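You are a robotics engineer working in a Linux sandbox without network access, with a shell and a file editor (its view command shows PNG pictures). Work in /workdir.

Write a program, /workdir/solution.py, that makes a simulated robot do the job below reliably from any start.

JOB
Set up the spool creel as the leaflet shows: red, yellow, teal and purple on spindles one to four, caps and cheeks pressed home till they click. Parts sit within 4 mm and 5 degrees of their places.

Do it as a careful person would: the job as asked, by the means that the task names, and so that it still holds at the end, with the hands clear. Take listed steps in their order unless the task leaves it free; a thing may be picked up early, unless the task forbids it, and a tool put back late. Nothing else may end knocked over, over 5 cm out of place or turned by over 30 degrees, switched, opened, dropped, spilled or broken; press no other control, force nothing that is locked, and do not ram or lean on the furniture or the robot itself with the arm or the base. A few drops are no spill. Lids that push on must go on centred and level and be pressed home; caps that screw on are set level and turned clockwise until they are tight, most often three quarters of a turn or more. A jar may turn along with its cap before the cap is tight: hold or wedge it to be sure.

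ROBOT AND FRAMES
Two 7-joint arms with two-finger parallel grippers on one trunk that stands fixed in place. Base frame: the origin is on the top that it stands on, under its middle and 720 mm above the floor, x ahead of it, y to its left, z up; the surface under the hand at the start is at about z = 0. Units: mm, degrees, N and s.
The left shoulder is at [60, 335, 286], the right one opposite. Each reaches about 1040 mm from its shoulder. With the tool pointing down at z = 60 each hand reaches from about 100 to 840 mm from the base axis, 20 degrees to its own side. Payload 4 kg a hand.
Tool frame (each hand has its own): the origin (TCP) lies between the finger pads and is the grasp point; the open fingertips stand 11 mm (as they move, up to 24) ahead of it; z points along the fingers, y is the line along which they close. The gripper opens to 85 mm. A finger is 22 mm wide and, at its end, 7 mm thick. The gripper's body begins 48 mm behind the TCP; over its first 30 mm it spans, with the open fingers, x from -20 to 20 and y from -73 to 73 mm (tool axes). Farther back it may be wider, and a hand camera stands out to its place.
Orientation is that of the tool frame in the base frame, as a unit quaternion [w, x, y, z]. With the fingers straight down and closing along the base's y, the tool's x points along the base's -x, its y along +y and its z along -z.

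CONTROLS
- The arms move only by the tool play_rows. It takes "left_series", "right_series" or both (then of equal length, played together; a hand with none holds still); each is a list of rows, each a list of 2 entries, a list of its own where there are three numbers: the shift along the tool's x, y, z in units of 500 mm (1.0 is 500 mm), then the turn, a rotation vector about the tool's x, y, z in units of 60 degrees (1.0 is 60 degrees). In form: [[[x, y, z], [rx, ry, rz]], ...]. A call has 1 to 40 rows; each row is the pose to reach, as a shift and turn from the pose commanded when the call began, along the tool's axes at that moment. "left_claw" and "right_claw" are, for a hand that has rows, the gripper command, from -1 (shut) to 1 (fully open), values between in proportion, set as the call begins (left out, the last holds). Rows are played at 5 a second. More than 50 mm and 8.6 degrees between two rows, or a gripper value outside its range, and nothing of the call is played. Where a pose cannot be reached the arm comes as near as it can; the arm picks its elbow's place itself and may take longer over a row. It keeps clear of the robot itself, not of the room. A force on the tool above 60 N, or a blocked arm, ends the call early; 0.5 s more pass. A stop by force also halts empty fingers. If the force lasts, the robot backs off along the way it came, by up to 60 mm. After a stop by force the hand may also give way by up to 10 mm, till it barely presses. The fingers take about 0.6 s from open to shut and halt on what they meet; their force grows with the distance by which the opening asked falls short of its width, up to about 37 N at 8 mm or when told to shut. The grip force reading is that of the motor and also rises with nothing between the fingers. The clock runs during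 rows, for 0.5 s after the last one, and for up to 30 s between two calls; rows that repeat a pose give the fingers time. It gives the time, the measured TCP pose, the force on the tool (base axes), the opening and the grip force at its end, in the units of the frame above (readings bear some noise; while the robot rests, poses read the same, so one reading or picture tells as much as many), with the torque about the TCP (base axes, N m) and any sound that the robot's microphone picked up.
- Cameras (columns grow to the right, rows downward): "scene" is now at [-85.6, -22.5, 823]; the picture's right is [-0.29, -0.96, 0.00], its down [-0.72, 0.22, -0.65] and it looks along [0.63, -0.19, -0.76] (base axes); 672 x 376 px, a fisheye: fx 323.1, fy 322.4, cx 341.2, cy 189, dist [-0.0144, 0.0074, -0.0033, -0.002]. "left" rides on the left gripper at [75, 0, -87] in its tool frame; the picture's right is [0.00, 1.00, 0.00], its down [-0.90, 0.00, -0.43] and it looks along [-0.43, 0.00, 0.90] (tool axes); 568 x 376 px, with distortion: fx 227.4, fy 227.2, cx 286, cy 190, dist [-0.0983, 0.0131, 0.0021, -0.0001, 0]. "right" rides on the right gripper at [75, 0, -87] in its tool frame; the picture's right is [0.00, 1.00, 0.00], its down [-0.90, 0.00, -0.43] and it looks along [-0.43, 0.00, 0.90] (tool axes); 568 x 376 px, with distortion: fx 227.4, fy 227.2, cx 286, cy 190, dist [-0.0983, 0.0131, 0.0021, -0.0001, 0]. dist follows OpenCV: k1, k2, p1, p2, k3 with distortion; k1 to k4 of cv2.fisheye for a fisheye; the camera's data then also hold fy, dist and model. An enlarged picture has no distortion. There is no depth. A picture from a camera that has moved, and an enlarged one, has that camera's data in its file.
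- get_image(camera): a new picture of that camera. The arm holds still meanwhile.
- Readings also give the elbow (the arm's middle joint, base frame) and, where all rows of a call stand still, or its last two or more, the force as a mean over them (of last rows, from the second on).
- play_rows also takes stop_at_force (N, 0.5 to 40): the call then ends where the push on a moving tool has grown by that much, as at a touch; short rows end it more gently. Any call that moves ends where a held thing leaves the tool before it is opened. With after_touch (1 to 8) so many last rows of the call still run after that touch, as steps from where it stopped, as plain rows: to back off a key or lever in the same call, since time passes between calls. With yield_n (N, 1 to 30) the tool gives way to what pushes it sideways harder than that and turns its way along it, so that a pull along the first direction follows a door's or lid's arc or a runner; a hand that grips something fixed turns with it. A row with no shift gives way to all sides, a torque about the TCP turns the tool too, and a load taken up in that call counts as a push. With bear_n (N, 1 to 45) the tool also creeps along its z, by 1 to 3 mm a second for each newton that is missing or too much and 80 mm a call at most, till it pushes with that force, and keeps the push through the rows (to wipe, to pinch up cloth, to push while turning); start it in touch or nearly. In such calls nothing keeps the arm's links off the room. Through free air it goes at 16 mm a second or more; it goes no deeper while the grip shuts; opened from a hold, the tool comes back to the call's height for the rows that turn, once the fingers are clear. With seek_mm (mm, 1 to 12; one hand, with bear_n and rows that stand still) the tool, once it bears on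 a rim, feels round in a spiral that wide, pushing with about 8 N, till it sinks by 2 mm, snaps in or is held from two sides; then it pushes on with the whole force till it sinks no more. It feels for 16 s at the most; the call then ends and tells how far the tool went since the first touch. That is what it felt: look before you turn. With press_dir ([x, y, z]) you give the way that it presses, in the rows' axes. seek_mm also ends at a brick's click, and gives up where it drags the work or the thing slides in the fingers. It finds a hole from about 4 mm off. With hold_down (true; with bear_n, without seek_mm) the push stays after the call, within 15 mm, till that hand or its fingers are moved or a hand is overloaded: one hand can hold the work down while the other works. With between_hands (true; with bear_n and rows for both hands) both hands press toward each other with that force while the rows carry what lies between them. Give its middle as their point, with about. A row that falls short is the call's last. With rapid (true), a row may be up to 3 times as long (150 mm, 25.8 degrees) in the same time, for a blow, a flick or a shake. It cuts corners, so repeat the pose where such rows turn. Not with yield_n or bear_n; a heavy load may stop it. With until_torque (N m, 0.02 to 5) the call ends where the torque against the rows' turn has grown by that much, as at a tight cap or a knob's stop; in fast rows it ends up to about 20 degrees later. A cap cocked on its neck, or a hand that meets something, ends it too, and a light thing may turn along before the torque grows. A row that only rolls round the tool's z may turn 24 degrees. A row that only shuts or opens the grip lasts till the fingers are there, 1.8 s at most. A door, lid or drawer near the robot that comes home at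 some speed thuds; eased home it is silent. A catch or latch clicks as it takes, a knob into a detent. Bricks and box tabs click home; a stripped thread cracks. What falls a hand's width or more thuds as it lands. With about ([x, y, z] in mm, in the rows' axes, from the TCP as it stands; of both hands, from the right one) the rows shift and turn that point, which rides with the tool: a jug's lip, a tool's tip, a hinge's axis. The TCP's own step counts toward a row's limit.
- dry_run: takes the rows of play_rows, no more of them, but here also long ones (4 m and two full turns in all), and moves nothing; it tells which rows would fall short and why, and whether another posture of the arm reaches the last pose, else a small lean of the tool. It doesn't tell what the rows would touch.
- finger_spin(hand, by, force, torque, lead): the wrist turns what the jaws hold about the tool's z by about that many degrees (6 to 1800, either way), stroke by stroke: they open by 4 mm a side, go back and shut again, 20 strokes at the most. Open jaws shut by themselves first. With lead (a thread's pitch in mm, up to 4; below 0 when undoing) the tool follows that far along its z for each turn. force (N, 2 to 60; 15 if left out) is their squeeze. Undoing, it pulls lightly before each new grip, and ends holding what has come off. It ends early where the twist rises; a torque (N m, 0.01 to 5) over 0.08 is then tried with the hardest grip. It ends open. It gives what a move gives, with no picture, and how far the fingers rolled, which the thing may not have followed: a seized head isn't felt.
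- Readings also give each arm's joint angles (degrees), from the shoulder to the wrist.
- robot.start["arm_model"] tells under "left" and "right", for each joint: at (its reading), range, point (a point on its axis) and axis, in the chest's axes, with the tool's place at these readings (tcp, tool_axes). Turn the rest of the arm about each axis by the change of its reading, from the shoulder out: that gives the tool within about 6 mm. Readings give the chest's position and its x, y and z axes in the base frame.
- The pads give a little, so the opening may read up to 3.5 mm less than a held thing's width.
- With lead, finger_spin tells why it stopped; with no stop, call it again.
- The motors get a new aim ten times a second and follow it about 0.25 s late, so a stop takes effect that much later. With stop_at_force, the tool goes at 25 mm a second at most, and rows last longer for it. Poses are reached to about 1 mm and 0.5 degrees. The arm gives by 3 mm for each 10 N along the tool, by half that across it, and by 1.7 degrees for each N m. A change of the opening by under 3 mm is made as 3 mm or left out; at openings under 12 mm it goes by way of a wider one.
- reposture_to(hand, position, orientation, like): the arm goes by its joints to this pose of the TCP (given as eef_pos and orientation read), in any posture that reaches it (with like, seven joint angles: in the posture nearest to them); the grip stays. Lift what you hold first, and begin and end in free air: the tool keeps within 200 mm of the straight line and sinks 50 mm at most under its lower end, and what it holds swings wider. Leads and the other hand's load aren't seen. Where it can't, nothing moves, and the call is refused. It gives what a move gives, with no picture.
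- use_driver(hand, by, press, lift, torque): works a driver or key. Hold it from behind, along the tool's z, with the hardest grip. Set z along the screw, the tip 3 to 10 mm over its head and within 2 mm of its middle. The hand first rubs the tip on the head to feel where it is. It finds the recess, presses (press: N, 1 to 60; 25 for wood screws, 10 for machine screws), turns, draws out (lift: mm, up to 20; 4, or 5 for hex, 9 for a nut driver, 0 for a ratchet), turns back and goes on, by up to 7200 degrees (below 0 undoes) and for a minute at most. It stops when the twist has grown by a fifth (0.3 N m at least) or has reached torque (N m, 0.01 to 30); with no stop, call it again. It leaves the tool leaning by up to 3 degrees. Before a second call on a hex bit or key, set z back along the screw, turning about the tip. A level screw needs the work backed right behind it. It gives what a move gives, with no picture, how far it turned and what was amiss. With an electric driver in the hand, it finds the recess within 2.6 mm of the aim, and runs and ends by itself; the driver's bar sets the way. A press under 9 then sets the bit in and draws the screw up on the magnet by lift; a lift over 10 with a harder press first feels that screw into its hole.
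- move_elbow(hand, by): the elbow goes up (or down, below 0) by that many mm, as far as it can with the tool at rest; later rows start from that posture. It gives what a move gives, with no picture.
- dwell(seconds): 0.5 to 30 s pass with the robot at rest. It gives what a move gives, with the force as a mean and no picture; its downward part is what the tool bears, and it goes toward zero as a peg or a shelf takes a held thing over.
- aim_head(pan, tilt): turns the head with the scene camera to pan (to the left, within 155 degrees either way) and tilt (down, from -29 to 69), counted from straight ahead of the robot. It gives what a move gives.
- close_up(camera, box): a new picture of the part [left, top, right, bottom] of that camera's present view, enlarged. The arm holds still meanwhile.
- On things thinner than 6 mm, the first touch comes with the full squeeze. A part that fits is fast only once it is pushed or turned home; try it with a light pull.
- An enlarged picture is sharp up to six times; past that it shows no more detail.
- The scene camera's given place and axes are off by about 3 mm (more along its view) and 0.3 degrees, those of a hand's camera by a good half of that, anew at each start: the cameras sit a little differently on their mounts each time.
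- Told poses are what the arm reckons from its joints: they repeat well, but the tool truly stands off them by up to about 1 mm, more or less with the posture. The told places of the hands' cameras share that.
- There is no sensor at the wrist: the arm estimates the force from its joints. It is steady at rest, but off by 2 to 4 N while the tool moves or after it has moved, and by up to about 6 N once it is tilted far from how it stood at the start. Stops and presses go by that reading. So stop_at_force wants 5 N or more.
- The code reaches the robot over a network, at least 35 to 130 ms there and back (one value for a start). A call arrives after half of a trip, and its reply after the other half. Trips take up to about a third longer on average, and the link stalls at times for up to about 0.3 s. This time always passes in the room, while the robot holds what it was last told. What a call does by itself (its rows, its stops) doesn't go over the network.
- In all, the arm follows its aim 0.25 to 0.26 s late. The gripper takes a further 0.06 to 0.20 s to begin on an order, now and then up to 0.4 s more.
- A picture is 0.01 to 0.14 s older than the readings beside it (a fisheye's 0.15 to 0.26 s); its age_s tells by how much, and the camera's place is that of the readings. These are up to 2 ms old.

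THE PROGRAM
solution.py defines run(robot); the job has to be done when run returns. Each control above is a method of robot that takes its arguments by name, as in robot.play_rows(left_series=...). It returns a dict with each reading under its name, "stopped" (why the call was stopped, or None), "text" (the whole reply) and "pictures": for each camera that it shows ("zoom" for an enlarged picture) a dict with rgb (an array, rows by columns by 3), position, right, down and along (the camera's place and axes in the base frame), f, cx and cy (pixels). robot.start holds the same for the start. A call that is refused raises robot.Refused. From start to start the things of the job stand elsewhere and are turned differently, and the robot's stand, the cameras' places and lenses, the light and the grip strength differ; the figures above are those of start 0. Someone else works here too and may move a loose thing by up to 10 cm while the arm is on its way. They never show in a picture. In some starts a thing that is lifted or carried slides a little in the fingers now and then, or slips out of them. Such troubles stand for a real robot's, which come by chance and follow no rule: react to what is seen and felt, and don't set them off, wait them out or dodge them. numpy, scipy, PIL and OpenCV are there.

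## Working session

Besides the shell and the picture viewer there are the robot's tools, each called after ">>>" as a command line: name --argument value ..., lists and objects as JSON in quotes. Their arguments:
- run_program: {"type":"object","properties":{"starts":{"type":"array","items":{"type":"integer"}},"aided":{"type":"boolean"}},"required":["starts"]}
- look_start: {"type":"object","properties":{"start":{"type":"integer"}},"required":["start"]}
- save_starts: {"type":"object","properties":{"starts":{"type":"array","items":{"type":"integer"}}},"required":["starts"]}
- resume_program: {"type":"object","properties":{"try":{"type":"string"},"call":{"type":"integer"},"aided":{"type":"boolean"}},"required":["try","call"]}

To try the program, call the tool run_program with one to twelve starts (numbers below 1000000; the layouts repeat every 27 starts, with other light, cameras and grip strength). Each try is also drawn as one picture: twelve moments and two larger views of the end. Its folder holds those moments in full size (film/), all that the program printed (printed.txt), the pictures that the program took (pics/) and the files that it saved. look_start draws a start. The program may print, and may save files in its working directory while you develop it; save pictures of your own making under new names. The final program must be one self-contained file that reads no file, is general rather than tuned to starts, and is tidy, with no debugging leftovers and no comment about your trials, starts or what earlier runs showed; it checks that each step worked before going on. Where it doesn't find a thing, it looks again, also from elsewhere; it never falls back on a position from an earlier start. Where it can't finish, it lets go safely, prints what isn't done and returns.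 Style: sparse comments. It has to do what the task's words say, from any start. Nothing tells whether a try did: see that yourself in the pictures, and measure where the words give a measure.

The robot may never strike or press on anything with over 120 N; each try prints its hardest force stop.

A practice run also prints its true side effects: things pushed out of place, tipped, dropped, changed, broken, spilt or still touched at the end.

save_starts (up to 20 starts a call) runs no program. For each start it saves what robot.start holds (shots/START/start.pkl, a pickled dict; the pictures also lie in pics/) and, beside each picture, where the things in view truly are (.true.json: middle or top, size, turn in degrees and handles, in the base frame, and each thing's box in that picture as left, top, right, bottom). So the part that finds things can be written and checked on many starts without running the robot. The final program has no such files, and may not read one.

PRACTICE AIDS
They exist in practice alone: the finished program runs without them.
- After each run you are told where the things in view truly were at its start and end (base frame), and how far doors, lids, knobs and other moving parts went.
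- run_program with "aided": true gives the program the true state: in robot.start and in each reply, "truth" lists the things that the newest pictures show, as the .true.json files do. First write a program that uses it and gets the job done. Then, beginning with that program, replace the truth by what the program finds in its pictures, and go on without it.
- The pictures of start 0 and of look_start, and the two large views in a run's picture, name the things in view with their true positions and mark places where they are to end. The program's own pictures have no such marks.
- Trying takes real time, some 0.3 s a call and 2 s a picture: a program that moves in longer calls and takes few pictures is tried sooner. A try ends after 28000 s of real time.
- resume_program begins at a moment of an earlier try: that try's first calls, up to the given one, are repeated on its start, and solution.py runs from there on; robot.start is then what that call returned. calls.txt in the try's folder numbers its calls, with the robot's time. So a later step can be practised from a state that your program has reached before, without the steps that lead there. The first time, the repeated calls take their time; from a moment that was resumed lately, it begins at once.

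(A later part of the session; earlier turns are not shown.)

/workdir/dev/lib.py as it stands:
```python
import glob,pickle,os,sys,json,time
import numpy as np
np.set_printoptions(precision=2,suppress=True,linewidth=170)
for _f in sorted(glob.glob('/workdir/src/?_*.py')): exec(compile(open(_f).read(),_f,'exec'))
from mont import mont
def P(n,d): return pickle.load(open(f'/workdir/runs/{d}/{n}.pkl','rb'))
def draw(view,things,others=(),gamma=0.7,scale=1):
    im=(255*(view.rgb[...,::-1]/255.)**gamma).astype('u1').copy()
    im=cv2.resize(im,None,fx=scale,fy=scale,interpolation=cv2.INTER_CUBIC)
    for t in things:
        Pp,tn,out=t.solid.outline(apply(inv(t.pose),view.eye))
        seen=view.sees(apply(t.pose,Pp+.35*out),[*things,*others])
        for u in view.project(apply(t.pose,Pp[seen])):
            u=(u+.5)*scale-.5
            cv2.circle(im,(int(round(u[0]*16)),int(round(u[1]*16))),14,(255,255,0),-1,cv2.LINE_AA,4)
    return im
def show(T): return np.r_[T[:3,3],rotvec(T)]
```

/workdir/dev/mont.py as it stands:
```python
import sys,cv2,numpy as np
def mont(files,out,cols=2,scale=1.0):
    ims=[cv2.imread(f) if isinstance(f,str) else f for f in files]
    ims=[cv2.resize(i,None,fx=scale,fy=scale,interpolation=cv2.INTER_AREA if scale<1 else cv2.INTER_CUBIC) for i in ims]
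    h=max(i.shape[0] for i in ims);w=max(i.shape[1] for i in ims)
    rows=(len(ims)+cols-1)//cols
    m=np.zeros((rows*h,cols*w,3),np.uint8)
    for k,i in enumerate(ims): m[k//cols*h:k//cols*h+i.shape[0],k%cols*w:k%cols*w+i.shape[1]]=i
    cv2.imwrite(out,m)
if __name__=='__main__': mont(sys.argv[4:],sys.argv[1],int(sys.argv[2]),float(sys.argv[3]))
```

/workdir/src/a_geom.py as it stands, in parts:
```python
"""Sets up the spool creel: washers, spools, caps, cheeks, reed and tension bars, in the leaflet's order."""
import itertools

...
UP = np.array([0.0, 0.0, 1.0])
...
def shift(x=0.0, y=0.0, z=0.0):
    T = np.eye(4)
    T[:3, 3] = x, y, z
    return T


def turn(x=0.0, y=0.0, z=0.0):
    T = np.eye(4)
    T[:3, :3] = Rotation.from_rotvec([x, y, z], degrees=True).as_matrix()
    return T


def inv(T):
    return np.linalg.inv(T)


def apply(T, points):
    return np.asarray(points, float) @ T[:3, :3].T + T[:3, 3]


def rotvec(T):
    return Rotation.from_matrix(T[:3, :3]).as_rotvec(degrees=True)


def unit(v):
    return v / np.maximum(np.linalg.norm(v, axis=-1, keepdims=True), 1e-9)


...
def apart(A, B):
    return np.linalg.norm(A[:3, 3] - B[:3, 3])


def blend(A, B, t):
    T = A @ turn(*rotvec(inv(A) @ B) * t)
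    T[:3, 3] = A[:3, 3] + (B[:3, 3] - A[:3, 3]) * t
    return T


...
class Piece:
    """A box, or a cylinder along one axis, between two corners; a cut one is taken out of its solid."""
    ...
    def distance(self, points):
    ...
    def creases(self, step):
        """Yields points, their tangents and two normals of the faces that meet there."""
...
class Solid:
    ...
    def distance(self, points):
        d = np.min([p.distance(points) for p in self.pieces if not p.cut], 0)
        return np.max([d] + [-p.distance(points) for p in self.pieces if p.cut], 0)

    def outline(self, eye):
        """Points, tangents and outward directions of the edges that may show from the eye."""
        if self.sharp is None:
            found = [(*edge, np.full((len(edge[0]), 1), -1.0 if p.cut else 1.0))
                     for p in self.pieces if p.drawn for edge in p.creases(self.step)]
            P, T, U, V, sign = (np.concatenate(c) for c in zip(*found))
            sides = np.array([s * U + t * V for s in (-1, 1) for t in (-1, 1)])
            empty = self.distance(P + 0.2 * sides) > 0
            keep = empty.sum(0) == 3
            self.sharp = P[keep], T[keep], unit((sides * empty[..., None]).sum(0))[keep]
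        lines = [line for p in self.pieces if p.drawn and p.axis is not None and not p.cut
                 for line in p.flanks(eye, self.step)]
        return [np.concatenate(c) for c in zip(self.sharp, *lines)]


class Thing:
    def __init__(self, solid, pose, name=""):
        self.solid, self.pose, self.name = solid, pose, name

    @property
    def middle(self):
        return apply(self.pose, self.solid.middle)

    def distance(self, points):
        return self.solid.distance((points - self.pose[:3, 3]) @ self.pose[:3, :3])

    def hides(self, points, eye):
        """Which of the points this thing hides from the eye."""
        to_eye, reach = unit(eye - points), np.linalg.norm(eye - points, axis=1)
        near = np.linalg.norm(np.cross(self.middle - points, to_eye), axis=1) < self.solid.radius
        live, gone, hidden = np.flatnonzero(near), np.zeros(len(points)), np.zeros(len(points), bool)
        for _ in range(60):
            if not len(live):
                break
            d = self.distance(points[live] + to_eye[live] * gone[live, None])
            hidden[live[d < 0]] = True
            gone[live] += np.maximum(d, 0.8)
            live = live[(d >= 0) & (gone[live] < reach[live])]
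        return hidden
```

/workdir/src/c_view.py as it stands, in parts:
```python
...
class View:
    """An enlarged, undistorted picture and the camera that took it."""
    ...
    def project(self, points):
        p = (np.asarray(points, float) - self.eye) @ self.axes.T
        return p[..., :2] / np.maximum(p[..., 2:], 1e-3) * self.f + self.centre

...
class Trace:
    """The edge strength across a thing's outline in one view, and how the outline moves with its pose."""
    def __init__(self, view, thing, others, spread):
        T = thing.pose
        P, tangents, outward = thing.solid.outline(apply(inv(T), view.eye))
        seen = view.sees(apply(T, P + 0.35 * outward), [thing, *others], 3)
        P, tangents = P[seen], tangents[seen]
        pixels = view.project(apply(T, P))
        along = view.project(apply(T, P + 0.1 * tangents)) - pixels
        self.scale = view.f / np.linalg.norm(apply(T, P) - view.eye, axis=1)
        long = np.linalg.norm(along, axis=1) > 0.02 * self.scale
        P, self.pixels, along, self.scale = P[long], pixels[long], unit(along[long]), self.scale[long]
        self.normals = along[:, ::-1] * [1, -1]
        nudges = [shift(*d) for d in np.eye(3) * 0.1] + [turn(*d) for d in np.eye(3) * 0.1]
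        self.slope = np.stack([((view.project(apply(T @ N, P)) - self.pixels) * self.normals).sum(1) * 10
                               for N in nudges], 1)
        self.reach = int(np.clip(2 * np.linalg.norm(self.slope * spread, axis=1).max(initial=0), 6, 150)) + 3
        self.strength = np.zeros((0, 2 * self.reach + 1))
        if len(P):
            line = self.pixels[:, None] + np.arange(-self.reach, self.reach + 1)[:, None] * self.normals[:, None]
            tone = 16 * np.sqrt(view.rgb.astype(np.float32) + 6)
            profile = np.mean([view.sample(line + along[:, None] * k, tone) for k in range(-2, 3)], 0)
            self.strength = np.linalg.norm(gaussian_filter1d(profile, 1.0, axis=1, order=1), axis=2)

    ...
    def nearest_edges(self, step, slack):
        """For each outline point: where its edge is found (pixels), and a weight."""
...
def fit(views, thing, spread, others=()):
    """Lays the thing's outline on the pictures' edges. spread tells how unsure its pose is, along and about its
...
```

View /workdir/pics/a.png

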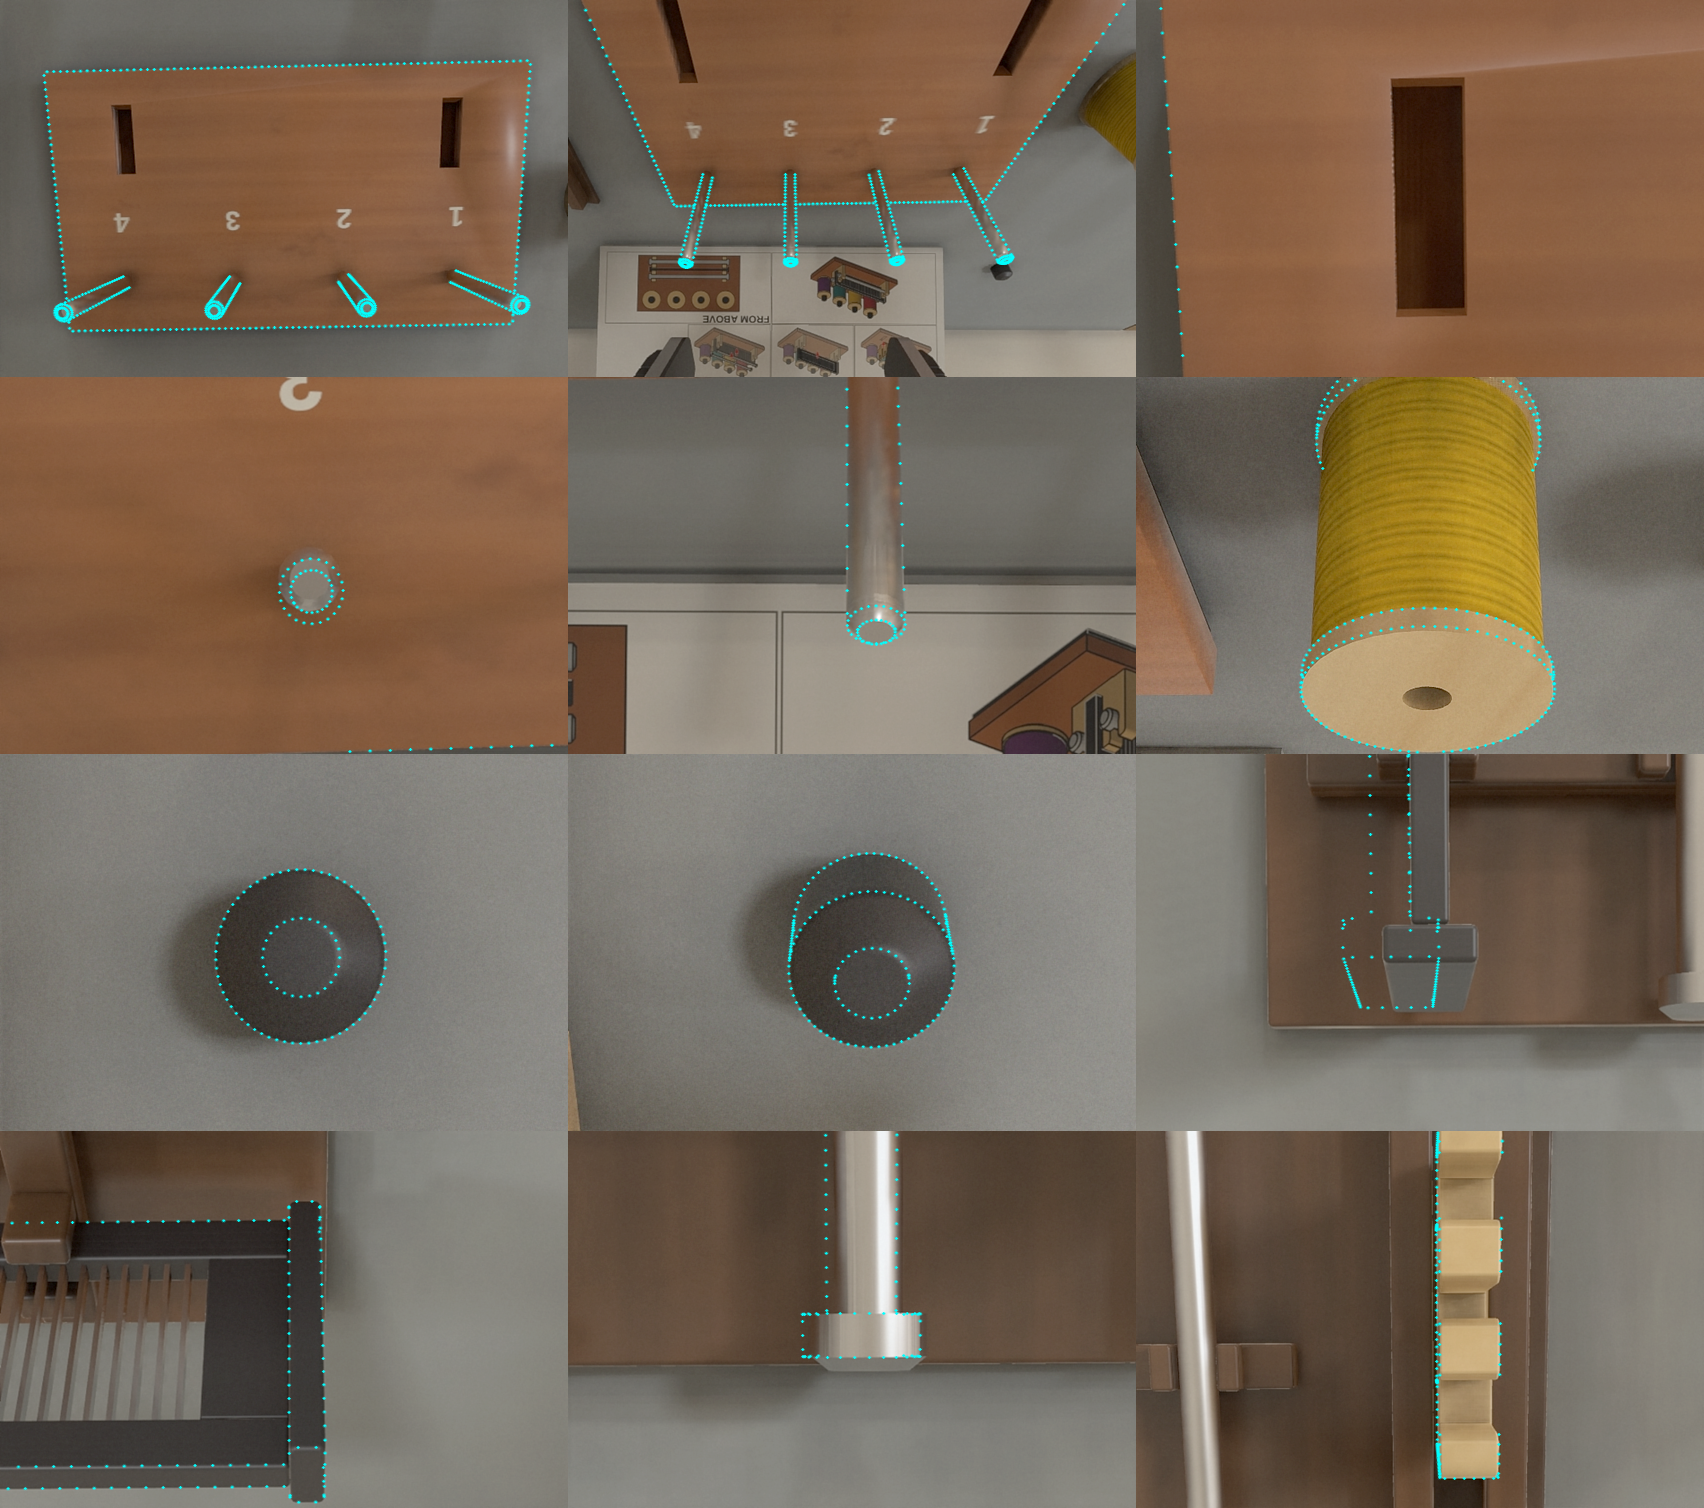

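```bash
cd /workdir/src; python3 - <<'E'
import re
s=open('a_geom.py').read()
s=s.replace("return np.max([d] + [-p.distance(points) for p in self.pieces if p.cut], 0)","return np.max([d] + [0.02 - p.distance(points) for p in self.pieces if p.cut], 0)")
s=s.replace("""            found = [(*edge, np.full((len(edge[0]), 1), -1.0 if p.cut else 1.0))
                     for p in self.pieces if p.drawn for edge in p.creases(self.step)]
            P, T, U, V, sign = (np.concatenate(c) for c in zip(*found))
""","""            found = [edge for p in self.pieces if p.drawn for edge in p.creases(self.step)]
            P, T, U, V = (np.concatenate(c) for c in zip(*found))
""")
s=s.replace('''

class Thing:''','''
    @functools.cached_property
    def balls(self):
        """Rows of x, y, z and radius that fill the solid, with the corners of its boxes."""
        rows = []
        for p in self.pieces:
            if p.cut:
                continue
            r = p.half.min()
            n = np.ceil(2 * (p.half - r) / max(1.3 * r, 7)).astype(int) + 1
            grid = np.array(list(itertools.product(*map(np.linspace, r - p.half, p.half - r, n)))) + p.middle
            grid = grid[p.distance(grid) < 0.5 - r]
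            rim = np.concatenate([edge[0][::1 if p.axis is None else 2] for edge in p.creases(1e3)])
            if p.axis is None:
                rim = p.middle + p.half * np.array(list(itertools.product((-1, 1), repeat=3)))
            rows += [np.c_[grid, np.full(len(grid), r)], np.c_[rim, np.zeros(len(rim))]]
        return np.concatenate(rows)


class Thing:''').replace("import itertools","import functools\nimport itertools")
open('a_geom.py','w').write(s)
E
cat > d_arm.py <<'E'


# ---------------------------------------------------------------- the robot's own shape

LENS = np.array([75.0, 0.0, -87.0])
LENS_AXES = np.array([[0, 1, 0], [-0.902, 0, -0.432], [-0.432, 0, 0.902]])
POST = Solid(Piece(47, 47, (0, 335), axis=2))
MAST_FOOT = Solid(Piece(50, 50, (0, 75), axis=2), Piece((-65, 75), 27, (70, 110)))


def fingertip(gap):
    """How far the fingertips stand ahead of the TCP at this opening."""
    return np.sqrt(57 ** 2 - (gap / 2 - 6) ** 2) - 33


@functools.lru_cache(None)
def fingers(gap):
    h, t = gap / 2, fingertip(gap)
    pieces = [Piece(20, 63 + 0.14 * gap, (-97, -49), drawn=False)]
    for s in (-1, 1):
        def side(a, b):
            return sorted((s * a, s * b))
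        pieces += [Piece(11, side(h, h + 6.5), (t - 37.5, t)),
                   Piece(11, side(h + 1, h + 13), (t - 43, t - 6.5), drawn=False),
                   Piece(15, side(h - 1, h + 30), (t - 57, t - 43), drawn=False),
                   Piece(19, side(max(h - 12, 0), min(h + 46, 75)), (t - 76, t - 56), drawn=False)]
    return Solid(*pieces, step=1.5)


@functools.lru_cache(None)
def hand_balls(gap):
    rest = Solid(Piece(38, 38, (-172, -96), axis=2), Piece((-56, -34), 16, (-125, -80)),
                 Piece((63, 98), 13, (-117, -81)), Piece((35, 70), 9, (-128, -102)),
                 Piece((30, 80), 46, (-178, -128)), Piece(46, 46, (-355, -165), axis=2))
    return np.concatenate([fingers(gap).balls, rest.balls])


def place_balls(poses, balls):
    """Balls given in a frame, at each of that frame's poses."""
    centres = balls[:, :3] @ poses[:, :3, :3].transpose(0, 2, 1) + poses[:, None, :3, 3]
    return np.concatenate([centres, np.broadcast_to(balls[:, 3:], (len(poses), len(balls), 1))], 2)


def clearance(balls, things, far=40.0):
    """The least gap between each set of balls and the things, up to far."""
    gaps = np.full(balls.shape[:2], far)
    for thing in things:
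        local = (balls[..., :3] - thing.pose[:3, 3]) @ thing.pose[:3, :3]
        reach = balls[..., 3:] + far
        near = np.all((local > thing.solid.low - reach) & (local < thing.solid.high + reach), axis=-1)
        if near.any():
            gaps[near] = np.minimum(gaps[near], thing.solid.distance(local[near]) - balls[near][:, 3])
    return gaps.min(1)


def rod(a, b, radius):
    length = np.linalg.norm(b - a)
    T = shift(*a)
    T[:3, :3] = Rotation.align_vectors([b - a], [UP])[0].as_matrix()
    return Thing(Solid(Piece(radius, radius, (-radius, length + radius), axis=2)), T)


class Arm:
    """Kinematics of one arm, elbow up; its third joint is the free choice."""

    def __init__(self, start, side):
        model = start["arm_model"][side]
        chest = shift(*start["chest position"])
        chest[:3, :3] = np.array(start["chest axes"], float).T
        self.axes, self.points = unit(np.array(model["axis"]) @ chest[:3, :3].T), apply(chest, model["point"])
        self.at, self.limits = np.array(model["at"]), np.array(model["range"], float)
        self.tool = shift(*model["tcp"])
        self.tool[:3, :3] = np.array(model["tool_axes"]).T
        self.tool = chest @ self.tool
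        tool, points, axes = (a[0] for a in self.forward(np.zeros((1, 7))))
        self.signs, self.upright = np.sign(axes.sum(1)), tool[:3, :3]
        self.shoulder = np.r_[points[0, :2], points[1, 2]]
        self.lengths = np.diff([*points[1::2, 2], tool[2, 3]])

    def forward(self, joints):
        T = np.tile(np.eye(4), (len(joints), 1, 1))
        points, axes = [], []
        for point, axis, angle in zip(self.points, self.axes, np.radians(joints - self.at).T):
            points.append(T[:, :3, :3] @ point + T[:, :3, 3])
            axes.append(T[:, :3, :3] @ axis)
            T[:, :3, :3] = T[:, :3, :3] @ Rotation.from_rotvec(np.outer(angle, axis)).as_matrix()
            T[:, :3, 3] = points[-1] - T[:, :3, :3] @ point
        return T @ self.tool, np.stack(points, 1), np.stack(axes, 1)

    def inverse(self, poses, third):
        """Joint angles for each pose, and how far they stay from their limits (negative: out of reach)."""
        upper, fore, hand = self.lengths
        w = poses[:, :3, 3] - hand * poses[:, :3, 2] - self.shoulder
        cos = ((w ** 2).sum(1) - upper ** 2 - fore ** 2) / (2 * upper * fore)
        q4 = np.arccos(np.clip(cos, -1, 1))
        q3 = np.radians(third) * self.signs[2] + np.zeros(len(w))
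        a, b, c = fore * np.sin(q4) * np.cos(q3), fore * np.sin(q4) * np.sin(q3), upper + fore * np.cos(q4)
        out = np.sqrt(np.maximum(w[:, 0] ** 2 + w[:, 1] ** 2 - b ** 2, 0))
        q1 = np.arctan2(w[:, 1], w[:, 0]) - np.arctan2(b, out)
        q2 = np.arctan2(out, w[:, 2]) - np.arctan2(a, c)
        elbow = Rotation.from_euler("ZYZ", np.c_[q1, q2, q3]) * Rotation.from_rotvec(np.outer(q4, [0, 1, 0]))
        M = elbow.as_matrix().transpose(0, 2, 1) @ poses[:, :3, :3] @ self.upright.T
        wrist = np.arctan2(M[:, 1, 2], M[:, 0, 2]), np.arccos(np.clip(M[:, 2, 2], -1, 1)), np.arctan2(M[:, 2, 1], -M[:, 2, 0])
        joints = np.degrees(np.stack([q1, q2, q3, q4, *wrist], 1)) * self.signs
        room = np.minimum(joints - self.limits[:, 0], self.limits[:, 1] - joints)
        room[:, 3] = np.minimum(room[:, 3] * 1.5, joints[:, 3] - 14)
        room[:, 5] = np.minimum(room[:, 5], joints[:, 5] - 8)
        return joints, np.where(out > 60, room.min(1), -1)

    def link_balls(self, joints):
        points = self.forward(joints)[1]
        t = np.linspace(0, 1, 8)[:, None]
        centres = np.concatenate([points[:, 1, None] * (1 - t[2:]) + points[:, 3, None] * t[2:],
                                  points[:, 3, None] * (1 - t[1:]) + points[:, 5, None] * t[1:]], 1)
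        return np.concatenate([centres, np.full((*centres.shape[:2], 1), 58.0)], 2)
E
cat > e_hand.py <<'E'


class Hiccup(Exception):
    """A step did not work out; it may be tried again."""


class Hand:
    """One hand's moves and pictures, and what it holds."""

    def __init__(self, robot, side, reading):
        self.robot, self.side, self.reading = robot, side, reading
        self.arm = Arm(robot.start, side)
        self.correction = np.zeros(3)
        self.held = None

    def call(self, control, **arguments):
        reply = getattr(self.robot, control)(**arguments)
        self.reading.update(reply)
        return reply

    @property
    def pose(self):
        T = shift(*self.reading[self.side + "_eef_pos"])
        T[:3, :3] = Rotation.from_quat(np.roll(self.reading[self.side + "_orientation"], -1)).as_matrix()
        return T

    @property
    def joints(self):
        return np.array(self.reading[self.side + "_joint angles"], float)

    @property
    def gap(self):
        return self.reading[self.side + "_finger_gap"]

    @property
    def force(self):
        return np.array(self.reading[self.side + "_ft_force"], float)

    @property
    def load(self):
        """What it holds, where that is now."""
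        return Thing(self.held.solid, self.pose @ self.held.pose, self.held.name)

    def balls(self):
        """The hand and its load, in the tool's frame."""
        load = [place_balls(self.held.pose[None], self.held.solid.balls)[0]] if self.held else []
        return np.concatenate([hand_balls(round(self.gap)), *load])

    def links(self):
        points = self.arm.forward(self.joints[None])[1][0]
        T = self.pose
        return [rod(points[1], points[3], 52), rod(points[3], points[5], 48), rod(points[5], apply(T, -150 * UP), 48),
                Thing(Solid(Piece((-56, 98), 46, (-178, -80)), Piece(20, 75, (-97, 24))), T)]

    def series(self, goals, step, rest):
        start = here = self.pose
        poses = []
        for goal in goals:
            n = int(max(apart(here, goal) / step, np.linalg.norm(rotvec(inv(here) @ goal)) / 7.5)) + 1
            poses += [blend(here, goal, (i + 1) / n) for i in range(n)]
            here = goal
        steps = [inv(start) @ T for T in poses + poses[-1:] * rest]
        return {self.side + "_series": [[(S[:3, 3] / 500).tolist(), (rotvec(S) / 60).tolist()] for S in steps[:40]]}

    def move(self, *goals, step=25.0, rest=1, opening=None, **options):
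        """Straight lines through the goals."""
        if opening is not None:
            options[self.side + "_claw"] = float(np.clip(opening / 42.5 - 1, -1, 1))
        return self.call("play_rows", **self.series(goals, step, rest), **options)

    def open(self, opening, rest=4):
        return self.call("play_rows", **{self.side + "_series": [[[0, 0, 0], [0, 0, 0]]] * rest,
                                         self.side + "_claw": float(np.clip(opening / 42.5 - 1, -1, 1))})

    def can_move(self, *goals):
        return "fall short" not in self.robot.dry_run(**self.series(goals, 45, 0))["text"]

    def swing(self, joints, pose=None):
        """By the joints to this posture."""
        T = self.arm.forward(joints[None])[0][0] if pose is None else pose
        orientation = np.roll(Rotation.from_matrix(T[:3, :3]).as_quat(), 1)
        return self.call("reposture_to", hand=self.side, position=T[:3, 3].tolist(), orientation=orientation.tolist(),
                         like=joints.tolist())

    def look(self, points=None, margin=0.0):
        """A picture of its camera, enlarged to hold these points."""
        eye = self.robot.start["pictures"][self.side]
        size = np.array(eye["rgb"].shape[1::-1], float)
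        low, high = np.zeros(2), size
        if points is not None:
            p = (apply(inv(self.pose), points) - LENS) @ LENS_AXES.T
            p[:, 2] = np.maximum(p[:, 2], 0.55 * np.linalg.norm(p[:, :2], axis=1))
            K = np.array([[eye["f"], 0, eye["cx"]], [0, eye["fy"], eye["cy"]], [0, 0, 1]])
            pixels = cv2.projectPoints(p, np.zeros(3), np.zeros(3), K, np.array(eye["dist"], float))[0][:, 0]
            pad = margin * eye["f"] / p[:, 2:]
            low, high = np.clip((pixels - pad).min(0), 0, size), np.clip((pixels + pad).max(0), 0, size)
            half = size / 2 * np.clip(((high - low) / size).max(), 1 / 6, 1)
            middle = np.clip((low + high) / 2, half, size - half)
            low, high = middle - half, middle + half
        box = [int(round(v)) for v in (*low, *high)]
        view = View(self.robot.close_up(camera=self.side, box=box)["pictures"]["zoom"], self.correction)
        view.screens = [Thing(fingers(round(self.gap)), self.pose)]
        return view


def pointing_down(yaw, tilt=0.0):
    """The tool's orientation. Its camera looks toward yaw; a positive tilt brings the camera over the TCP."""
    return turn(z=yaw) @ turn(y=180 + tilt)
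E
cd ../dev; cat > build.sh <<'E'
#!/bin/bash
# build.sh [extra files]: library plus a development script
cd /workdir; cat src/?_*.py "$@" > solution.py
E
chmod +x build.sh; cat > x1.py <<'E'

import pickle
def run(robot):
    np.set_printoptions(precision=1,suppress=True)
    reading=dict(robot.start); L,R=Hand(robot,'left',reading),Hand(robot,'right',reading)
    def keep(n,v,h): v.tool=h.pose; v.gap=h.gap; v.screens=[]; pickle.dump(v.__dict__,open(n+'.pkl','wb'))
    def go(h,pt,dist,yaw,elev):
        T=pointing_down(yaw,15-elev); d=apply(turn(z=yaw),[np.sin(np.radians(elev)),0,-np.cos(np.radians(elev))])
        T[:3,3]=np.array(pt)-dist*d-T[:3,:3]@LENS
        best=None
        for third in (0,-20,20,-40,40):
            q,room=h.arm.inverse(T[None],third)
            if room[0]>5 and T[2,3]>130: 
                try: h.swing(q[0],T); return True
                except robot.Refused as e: print('refused',e)
        print('skip',pt,yaw,elev,T[:3,3]); return False
    L.swing(L.arm.inverse((shift(350,450,300)@pointing_down(90))[None],0)[0][0])
    keep('fL',L.look(),L); keep('fL2',L.look(apply(L.pose,[[-11,-50,-27],[11,50,11],[11,-50,11],[-11,50,-27]]),3),L)
    for i,(yaw,elev,dist) in enumerate([(60,0,260),(90,35,300),(180,0,260),(180,30,300),(-90,10,280)]):
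        if go(R,[320,-180,30],dist,yaw,elev):
            keep('b%d'%i,R.look(apply(shift(320,-180,0),[[-80,-145,0],[80,145,0],[-80,145,0],[80,-145,0],[48,105,116],[48,-105,116]]),5),R)
            keep('b%ds'%i,R.look(np.array([[280,-281,20.]]),25),R)
            keep('b%dt'%i,R.look(np.array([[368,-215,116.]]),15),R)
    keep('fR',R.look(),R); keep('fR2',R.look(apply(R.pose,[[-11,-50,-27],[11,50,11],[11,-50,11],[-11,50,-27]]),3),R)
    for i,(yaw,elev,dist) in enumerate([(-99,0,270),(-99,35,270),(-189,0,270),(-189,30,290)]):
        if go(R,[285,-520,40],dist,yaw,elev):
            keep('r%d'%i,R.look(apply(shift(285,-520,0)@turn(z=-9),[[-120,-100,0],[120,100,0],[-120,100,80],[120,-100,80]]),5),R)
            keep('r%dc'%i,R.look(np.array([[345,-425,50.]]),45),R)
            keep('r%dr'%i,R.look(np.array([[375,-612,47.]]),35),R)
            keep('r%db'%i,R.look(np.array([[395,-505,21.]]),20),R)
E
./build.sh dev/x1.py
```

```text
(no output)
```

>>> run_program --starts '[0]'

```text
start 0: the program ran to its end; ended at 52 s after 45 calls; force stops 0; side effects: none; picture: runs/008_start0/film.png
truly, at the start (base frame, mm): creel base middle [319.0, -182.0, 58.0], turned -89.0 degrees; felt brake washer middle [244.0, 212.0, 19.0], turned -90.0 degrees; red yarn spool middle [95.0, 89.0, 35.0], turned -173.0 degrees; felt brake washer middle [298.0, 212.0, 19.0], turned -90.0 degrees; yellow yarn spool middle [314.0, 29.0, 35.0], turned -17.0 degrees; felt brake washer middle [352.0, 212.0, 19.0], turned -90.0 degrees; teal yarn spool middle [153.0, -105.0, 35.0], turned 117.0 degrees; felt brake washer middle [406.0, 212.0, 19.0], turned -90.0 degrees; purple yarn spool middle [337.0, 132.0, 35.0], turned 86.0 degrees; tension bar middle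 [289.0, -488.0, 21.0], turned -99.0 degrees; tension bar middle [281.0, -542.0, 21.0], turned -99.0 degrees; reed middle [273.0, -598.0, 47.0], turned -9.0 degrees; stop cap middle [421.0, 367.0, 10.0], turned -92.0 degrees; stop cap middle [123.0, 26.0, 10.0], turned 32.0 degrees; stop cap middle [526.0, 73.0, 10.0], turned 118.0 degrees; stop cap middle [269.0, 339.0, 10.0], turned -72.0 degrees
truly, at the end (base frame, mm): creel base middle [319.0, -182.0, 58.0], turned -89.0 degrees; felt brake washer middle [244.0, 212.0, 19.0], turned -90.0 degrees; red yarn spool middle [95.0, 89.0, 35.0], turned -173.0 degrees; felt brake washer middle [298.0, 212.0, 19.0], turned -90.0 degrees; yellow yarn spool middle [314.0, 29.0, 35.0], turned -17.0 degrees; felt brake washer middle [352.0, 212.0, 19.0], turned -90.0 degrees; teal yarn spool middle [153.0, -105.0, 35.0], turned 117.0 degrees; felt brake washer middle [406.0, 212.0, 19.0], turned -90.0 degrees; purple yarn spool middle [337.0, 132.0, 35.0], turned 86.0 degrees; tension bar middle [289.0, -488.0, 21.0], turned -99.0 degrees; tension bar middle [281.0, -542.0, 21.0], turned -99.0 degrees; reed middle [273.0, -598.0, 47.0], turned -9.0 degrees; stop cap middle [421.0, 367.0, 10.0], turned -92.0 degrees; stop cap middle [123.0, 26.0, 10.0], turned 32.0 degrees; stop cap middle [526.0, 73.0, 10.0], turned 118.0 degrees; stop cap middle [269.0, 339.0, 10.0], turned -72.0 degrees
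```

```bash
cd /workdir/dev; cat >> lib.py <<'E'
def V(n,d):
    v=View.__new__(View); v.__dict__.update(P(n,d))
    if hasattr(v,'tool'): v.screens=[Thing(fingers(round(v.gap)),v.tool)]
    return v
def bundle(make,dims,free,groups,T0,prior=(1.5,1.5,1.5,.2,.2,.2),others=(),iters=6,first=(2,2,2,.3,.3,.7)):
    """fit dims and one pose per group of views"""
    dims=dict(dims); T0s=T0 if isinstance(T0,list) else [T0]*len(groups)
    poses=[fit(g,Thing(make(**dims),T),first,others)[0].pose for g,T in zip(groups,T0s)]
    n=len(free); prior=np.array(prior)
    for it in range(iters):
        S=make(**dims); A=np.eye(n+6*len(groups))*1e-1; b=np.zeros(len(A)); res=[]
        for gi,g in enumerate(groups):
            sl=slice(n+6*gi,n+6*gi+6); A[sl,sl]+=np.diag(prior**-2.); b[sl]-=show(inv(T0s[gi])@poses[gi])/prior**2
            for v in g:
                t=Trace(v,Thing(S,poses[gi]),others,np.array([1,1,1,0,0,0.]))
                if len(t.pixels)<4: continue
                off,w=t.nearest_edges(np.zeros(6),[1,.8,.6,.4,.3,.3,.3,.3][it]); w=w/(0.5**2+(0.15*t.scale)**2)
                Pp=t.P; own=np.argmin([np.abs(p.distance(Pp))+np.abs(np.sort(np.abs(np.abs(Pp-p.middle)-p.half),1)[:,1] if p.axis is None else 0)+(0 if p.drawn else 9) for p in S.pieces],0)
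                J=np.zeros((len(Pp),len(A))); J[:,sl]=t.slope
                for k,name in enumerate(free):
                    S2=make(**{**dims,name:dims[name]+.1})
                    m=np.array([p.middle for p in S.pieces])[own];h=np.array([p.half for p in S.pieces])[own]
                    m2=np.array([p.middle for p in S2.pieces])[own];h2=np.array([p.half for p in S2.pieces])[own]
                    J[:,k]=((v.project(apply(poses[gi],m2+(Pp-m)/h*h2))-t.pixels)*t.normals).sum(1)*10
                A+=J.T@(J*w[:,None]); b+=J.T@(off*w); res.append(np.sqrt(np.sum(w*(off/t.scale)**2)/w.sum()))
        x=np.linalg.solve(A,b)
        for k,name in enumerate(free): dims[name]+=x[k]
        poses=[T@shift(*x[n+6*i:n+6*i+3])@turn(*x[n+6*i+3:n+6*i+6]) for i,T in enumerate(poses)]
    sd=np.sqrt(np.diag(np.linalg.inv(A)))
    print({k:'%.2f+-%.2f'%(dims[k],sd[i]) for i,k in enumerate(free)},'rms',np.array(res))
    for T in poses: print('  ',show(T))
    return make(**dims),poses
E
sed -i 's/P, self.pixels, along, self.scale = P\[long\], pixels\[long\], unit(along\[long\]), self.scale\[long\]/&\n        self.P = P/' ../src/c_view.py
cat > f2.py <<'E'
from lib import *
v=lambda n:V(n,'008_start0'); g=lambda i:View(P('g%02d'%i,'005_start0'))
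def base(deck,tip,sy,s1,s2,r,rt,ch,lx,ly,lw,ll):
    SP=[(x,sy) for x in(-s2,-s1,s1,s2)]
    return Solid(Piece(145,80,(0,deck)),*[Piece((x-r,x+r),(y-r,y+r),(deck-1,tip-ch),axis=2) for x,y in SP],
      *[Piece((x-rt,x+rt),(y-rt,y+rt),(tip-2,tip),axis=2) for x,y in SP],*[Piece((x-lw,x+lw),(ly-ll,ly+ll),(3,deck),cut=True) for x in(-lx,lx)],step=3)
d=dict(deck=22,tip=116,sy=47,s1=35,s2=105,r=3.9,rt=2.5,ch=1.3,lx=100,ly=-40,lw=6.4,ll=20.6)
groups=[[v('b%d%s'%(i,s)) for s in('','s','t')] for i in range(5)]
S,poses=bundle(base,d,[k for k in d if k!='tip'],groups,shift(319.5,-181.5,0)@turn(z=-88.6),iters=8)
mont([draw(x,[Thing(S,T)]) for gr,T in zip(groups[:4],poses) for x in gr],'../pics/a.png',3)
mont([v('r%d%s'%(i,s)).rgb[...,::-1] for i in range(4) for s in('','c','r','b')],'../pics/b.png',4,.8)
E
python3 f2.py
```

```text
{'deck': '24.76+-0.06', 'sy': '47.08+-0.03', 's1': '35.05+-0.02', 's2': '105.09+-0.03', 'r': '3.94+-0.01', 'rt': '2.51+-0.01', 'ch': '2.11+-0.05', 'lx': '99.81+-0.02', 'ly': '-40.13+-0.03', 'lw': '5.93+-0.02', 'll': '20.35+-0.03'} rms [0.42 0.13 0.09 0.43 0.13 0.09 0.18 0.1  0.11 0.2  0.09 0.11 0.35 0.11 0.1 ]
   [ 318.18 -177.83   -2.86    0.21    0.26  -88.74]
   [ 316.63 -177.41   -0.79    0.15    0.32  -88.62]
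   [ 315.49 -182.44   -2.51   -0.19    0.09  -88.76]
   [ 315.19 -182.89   -1.09   -0.1     0.01  -88.63]
   [ 320.2  -184.01   -2.19    0.1    -0.18  -88.62]
```

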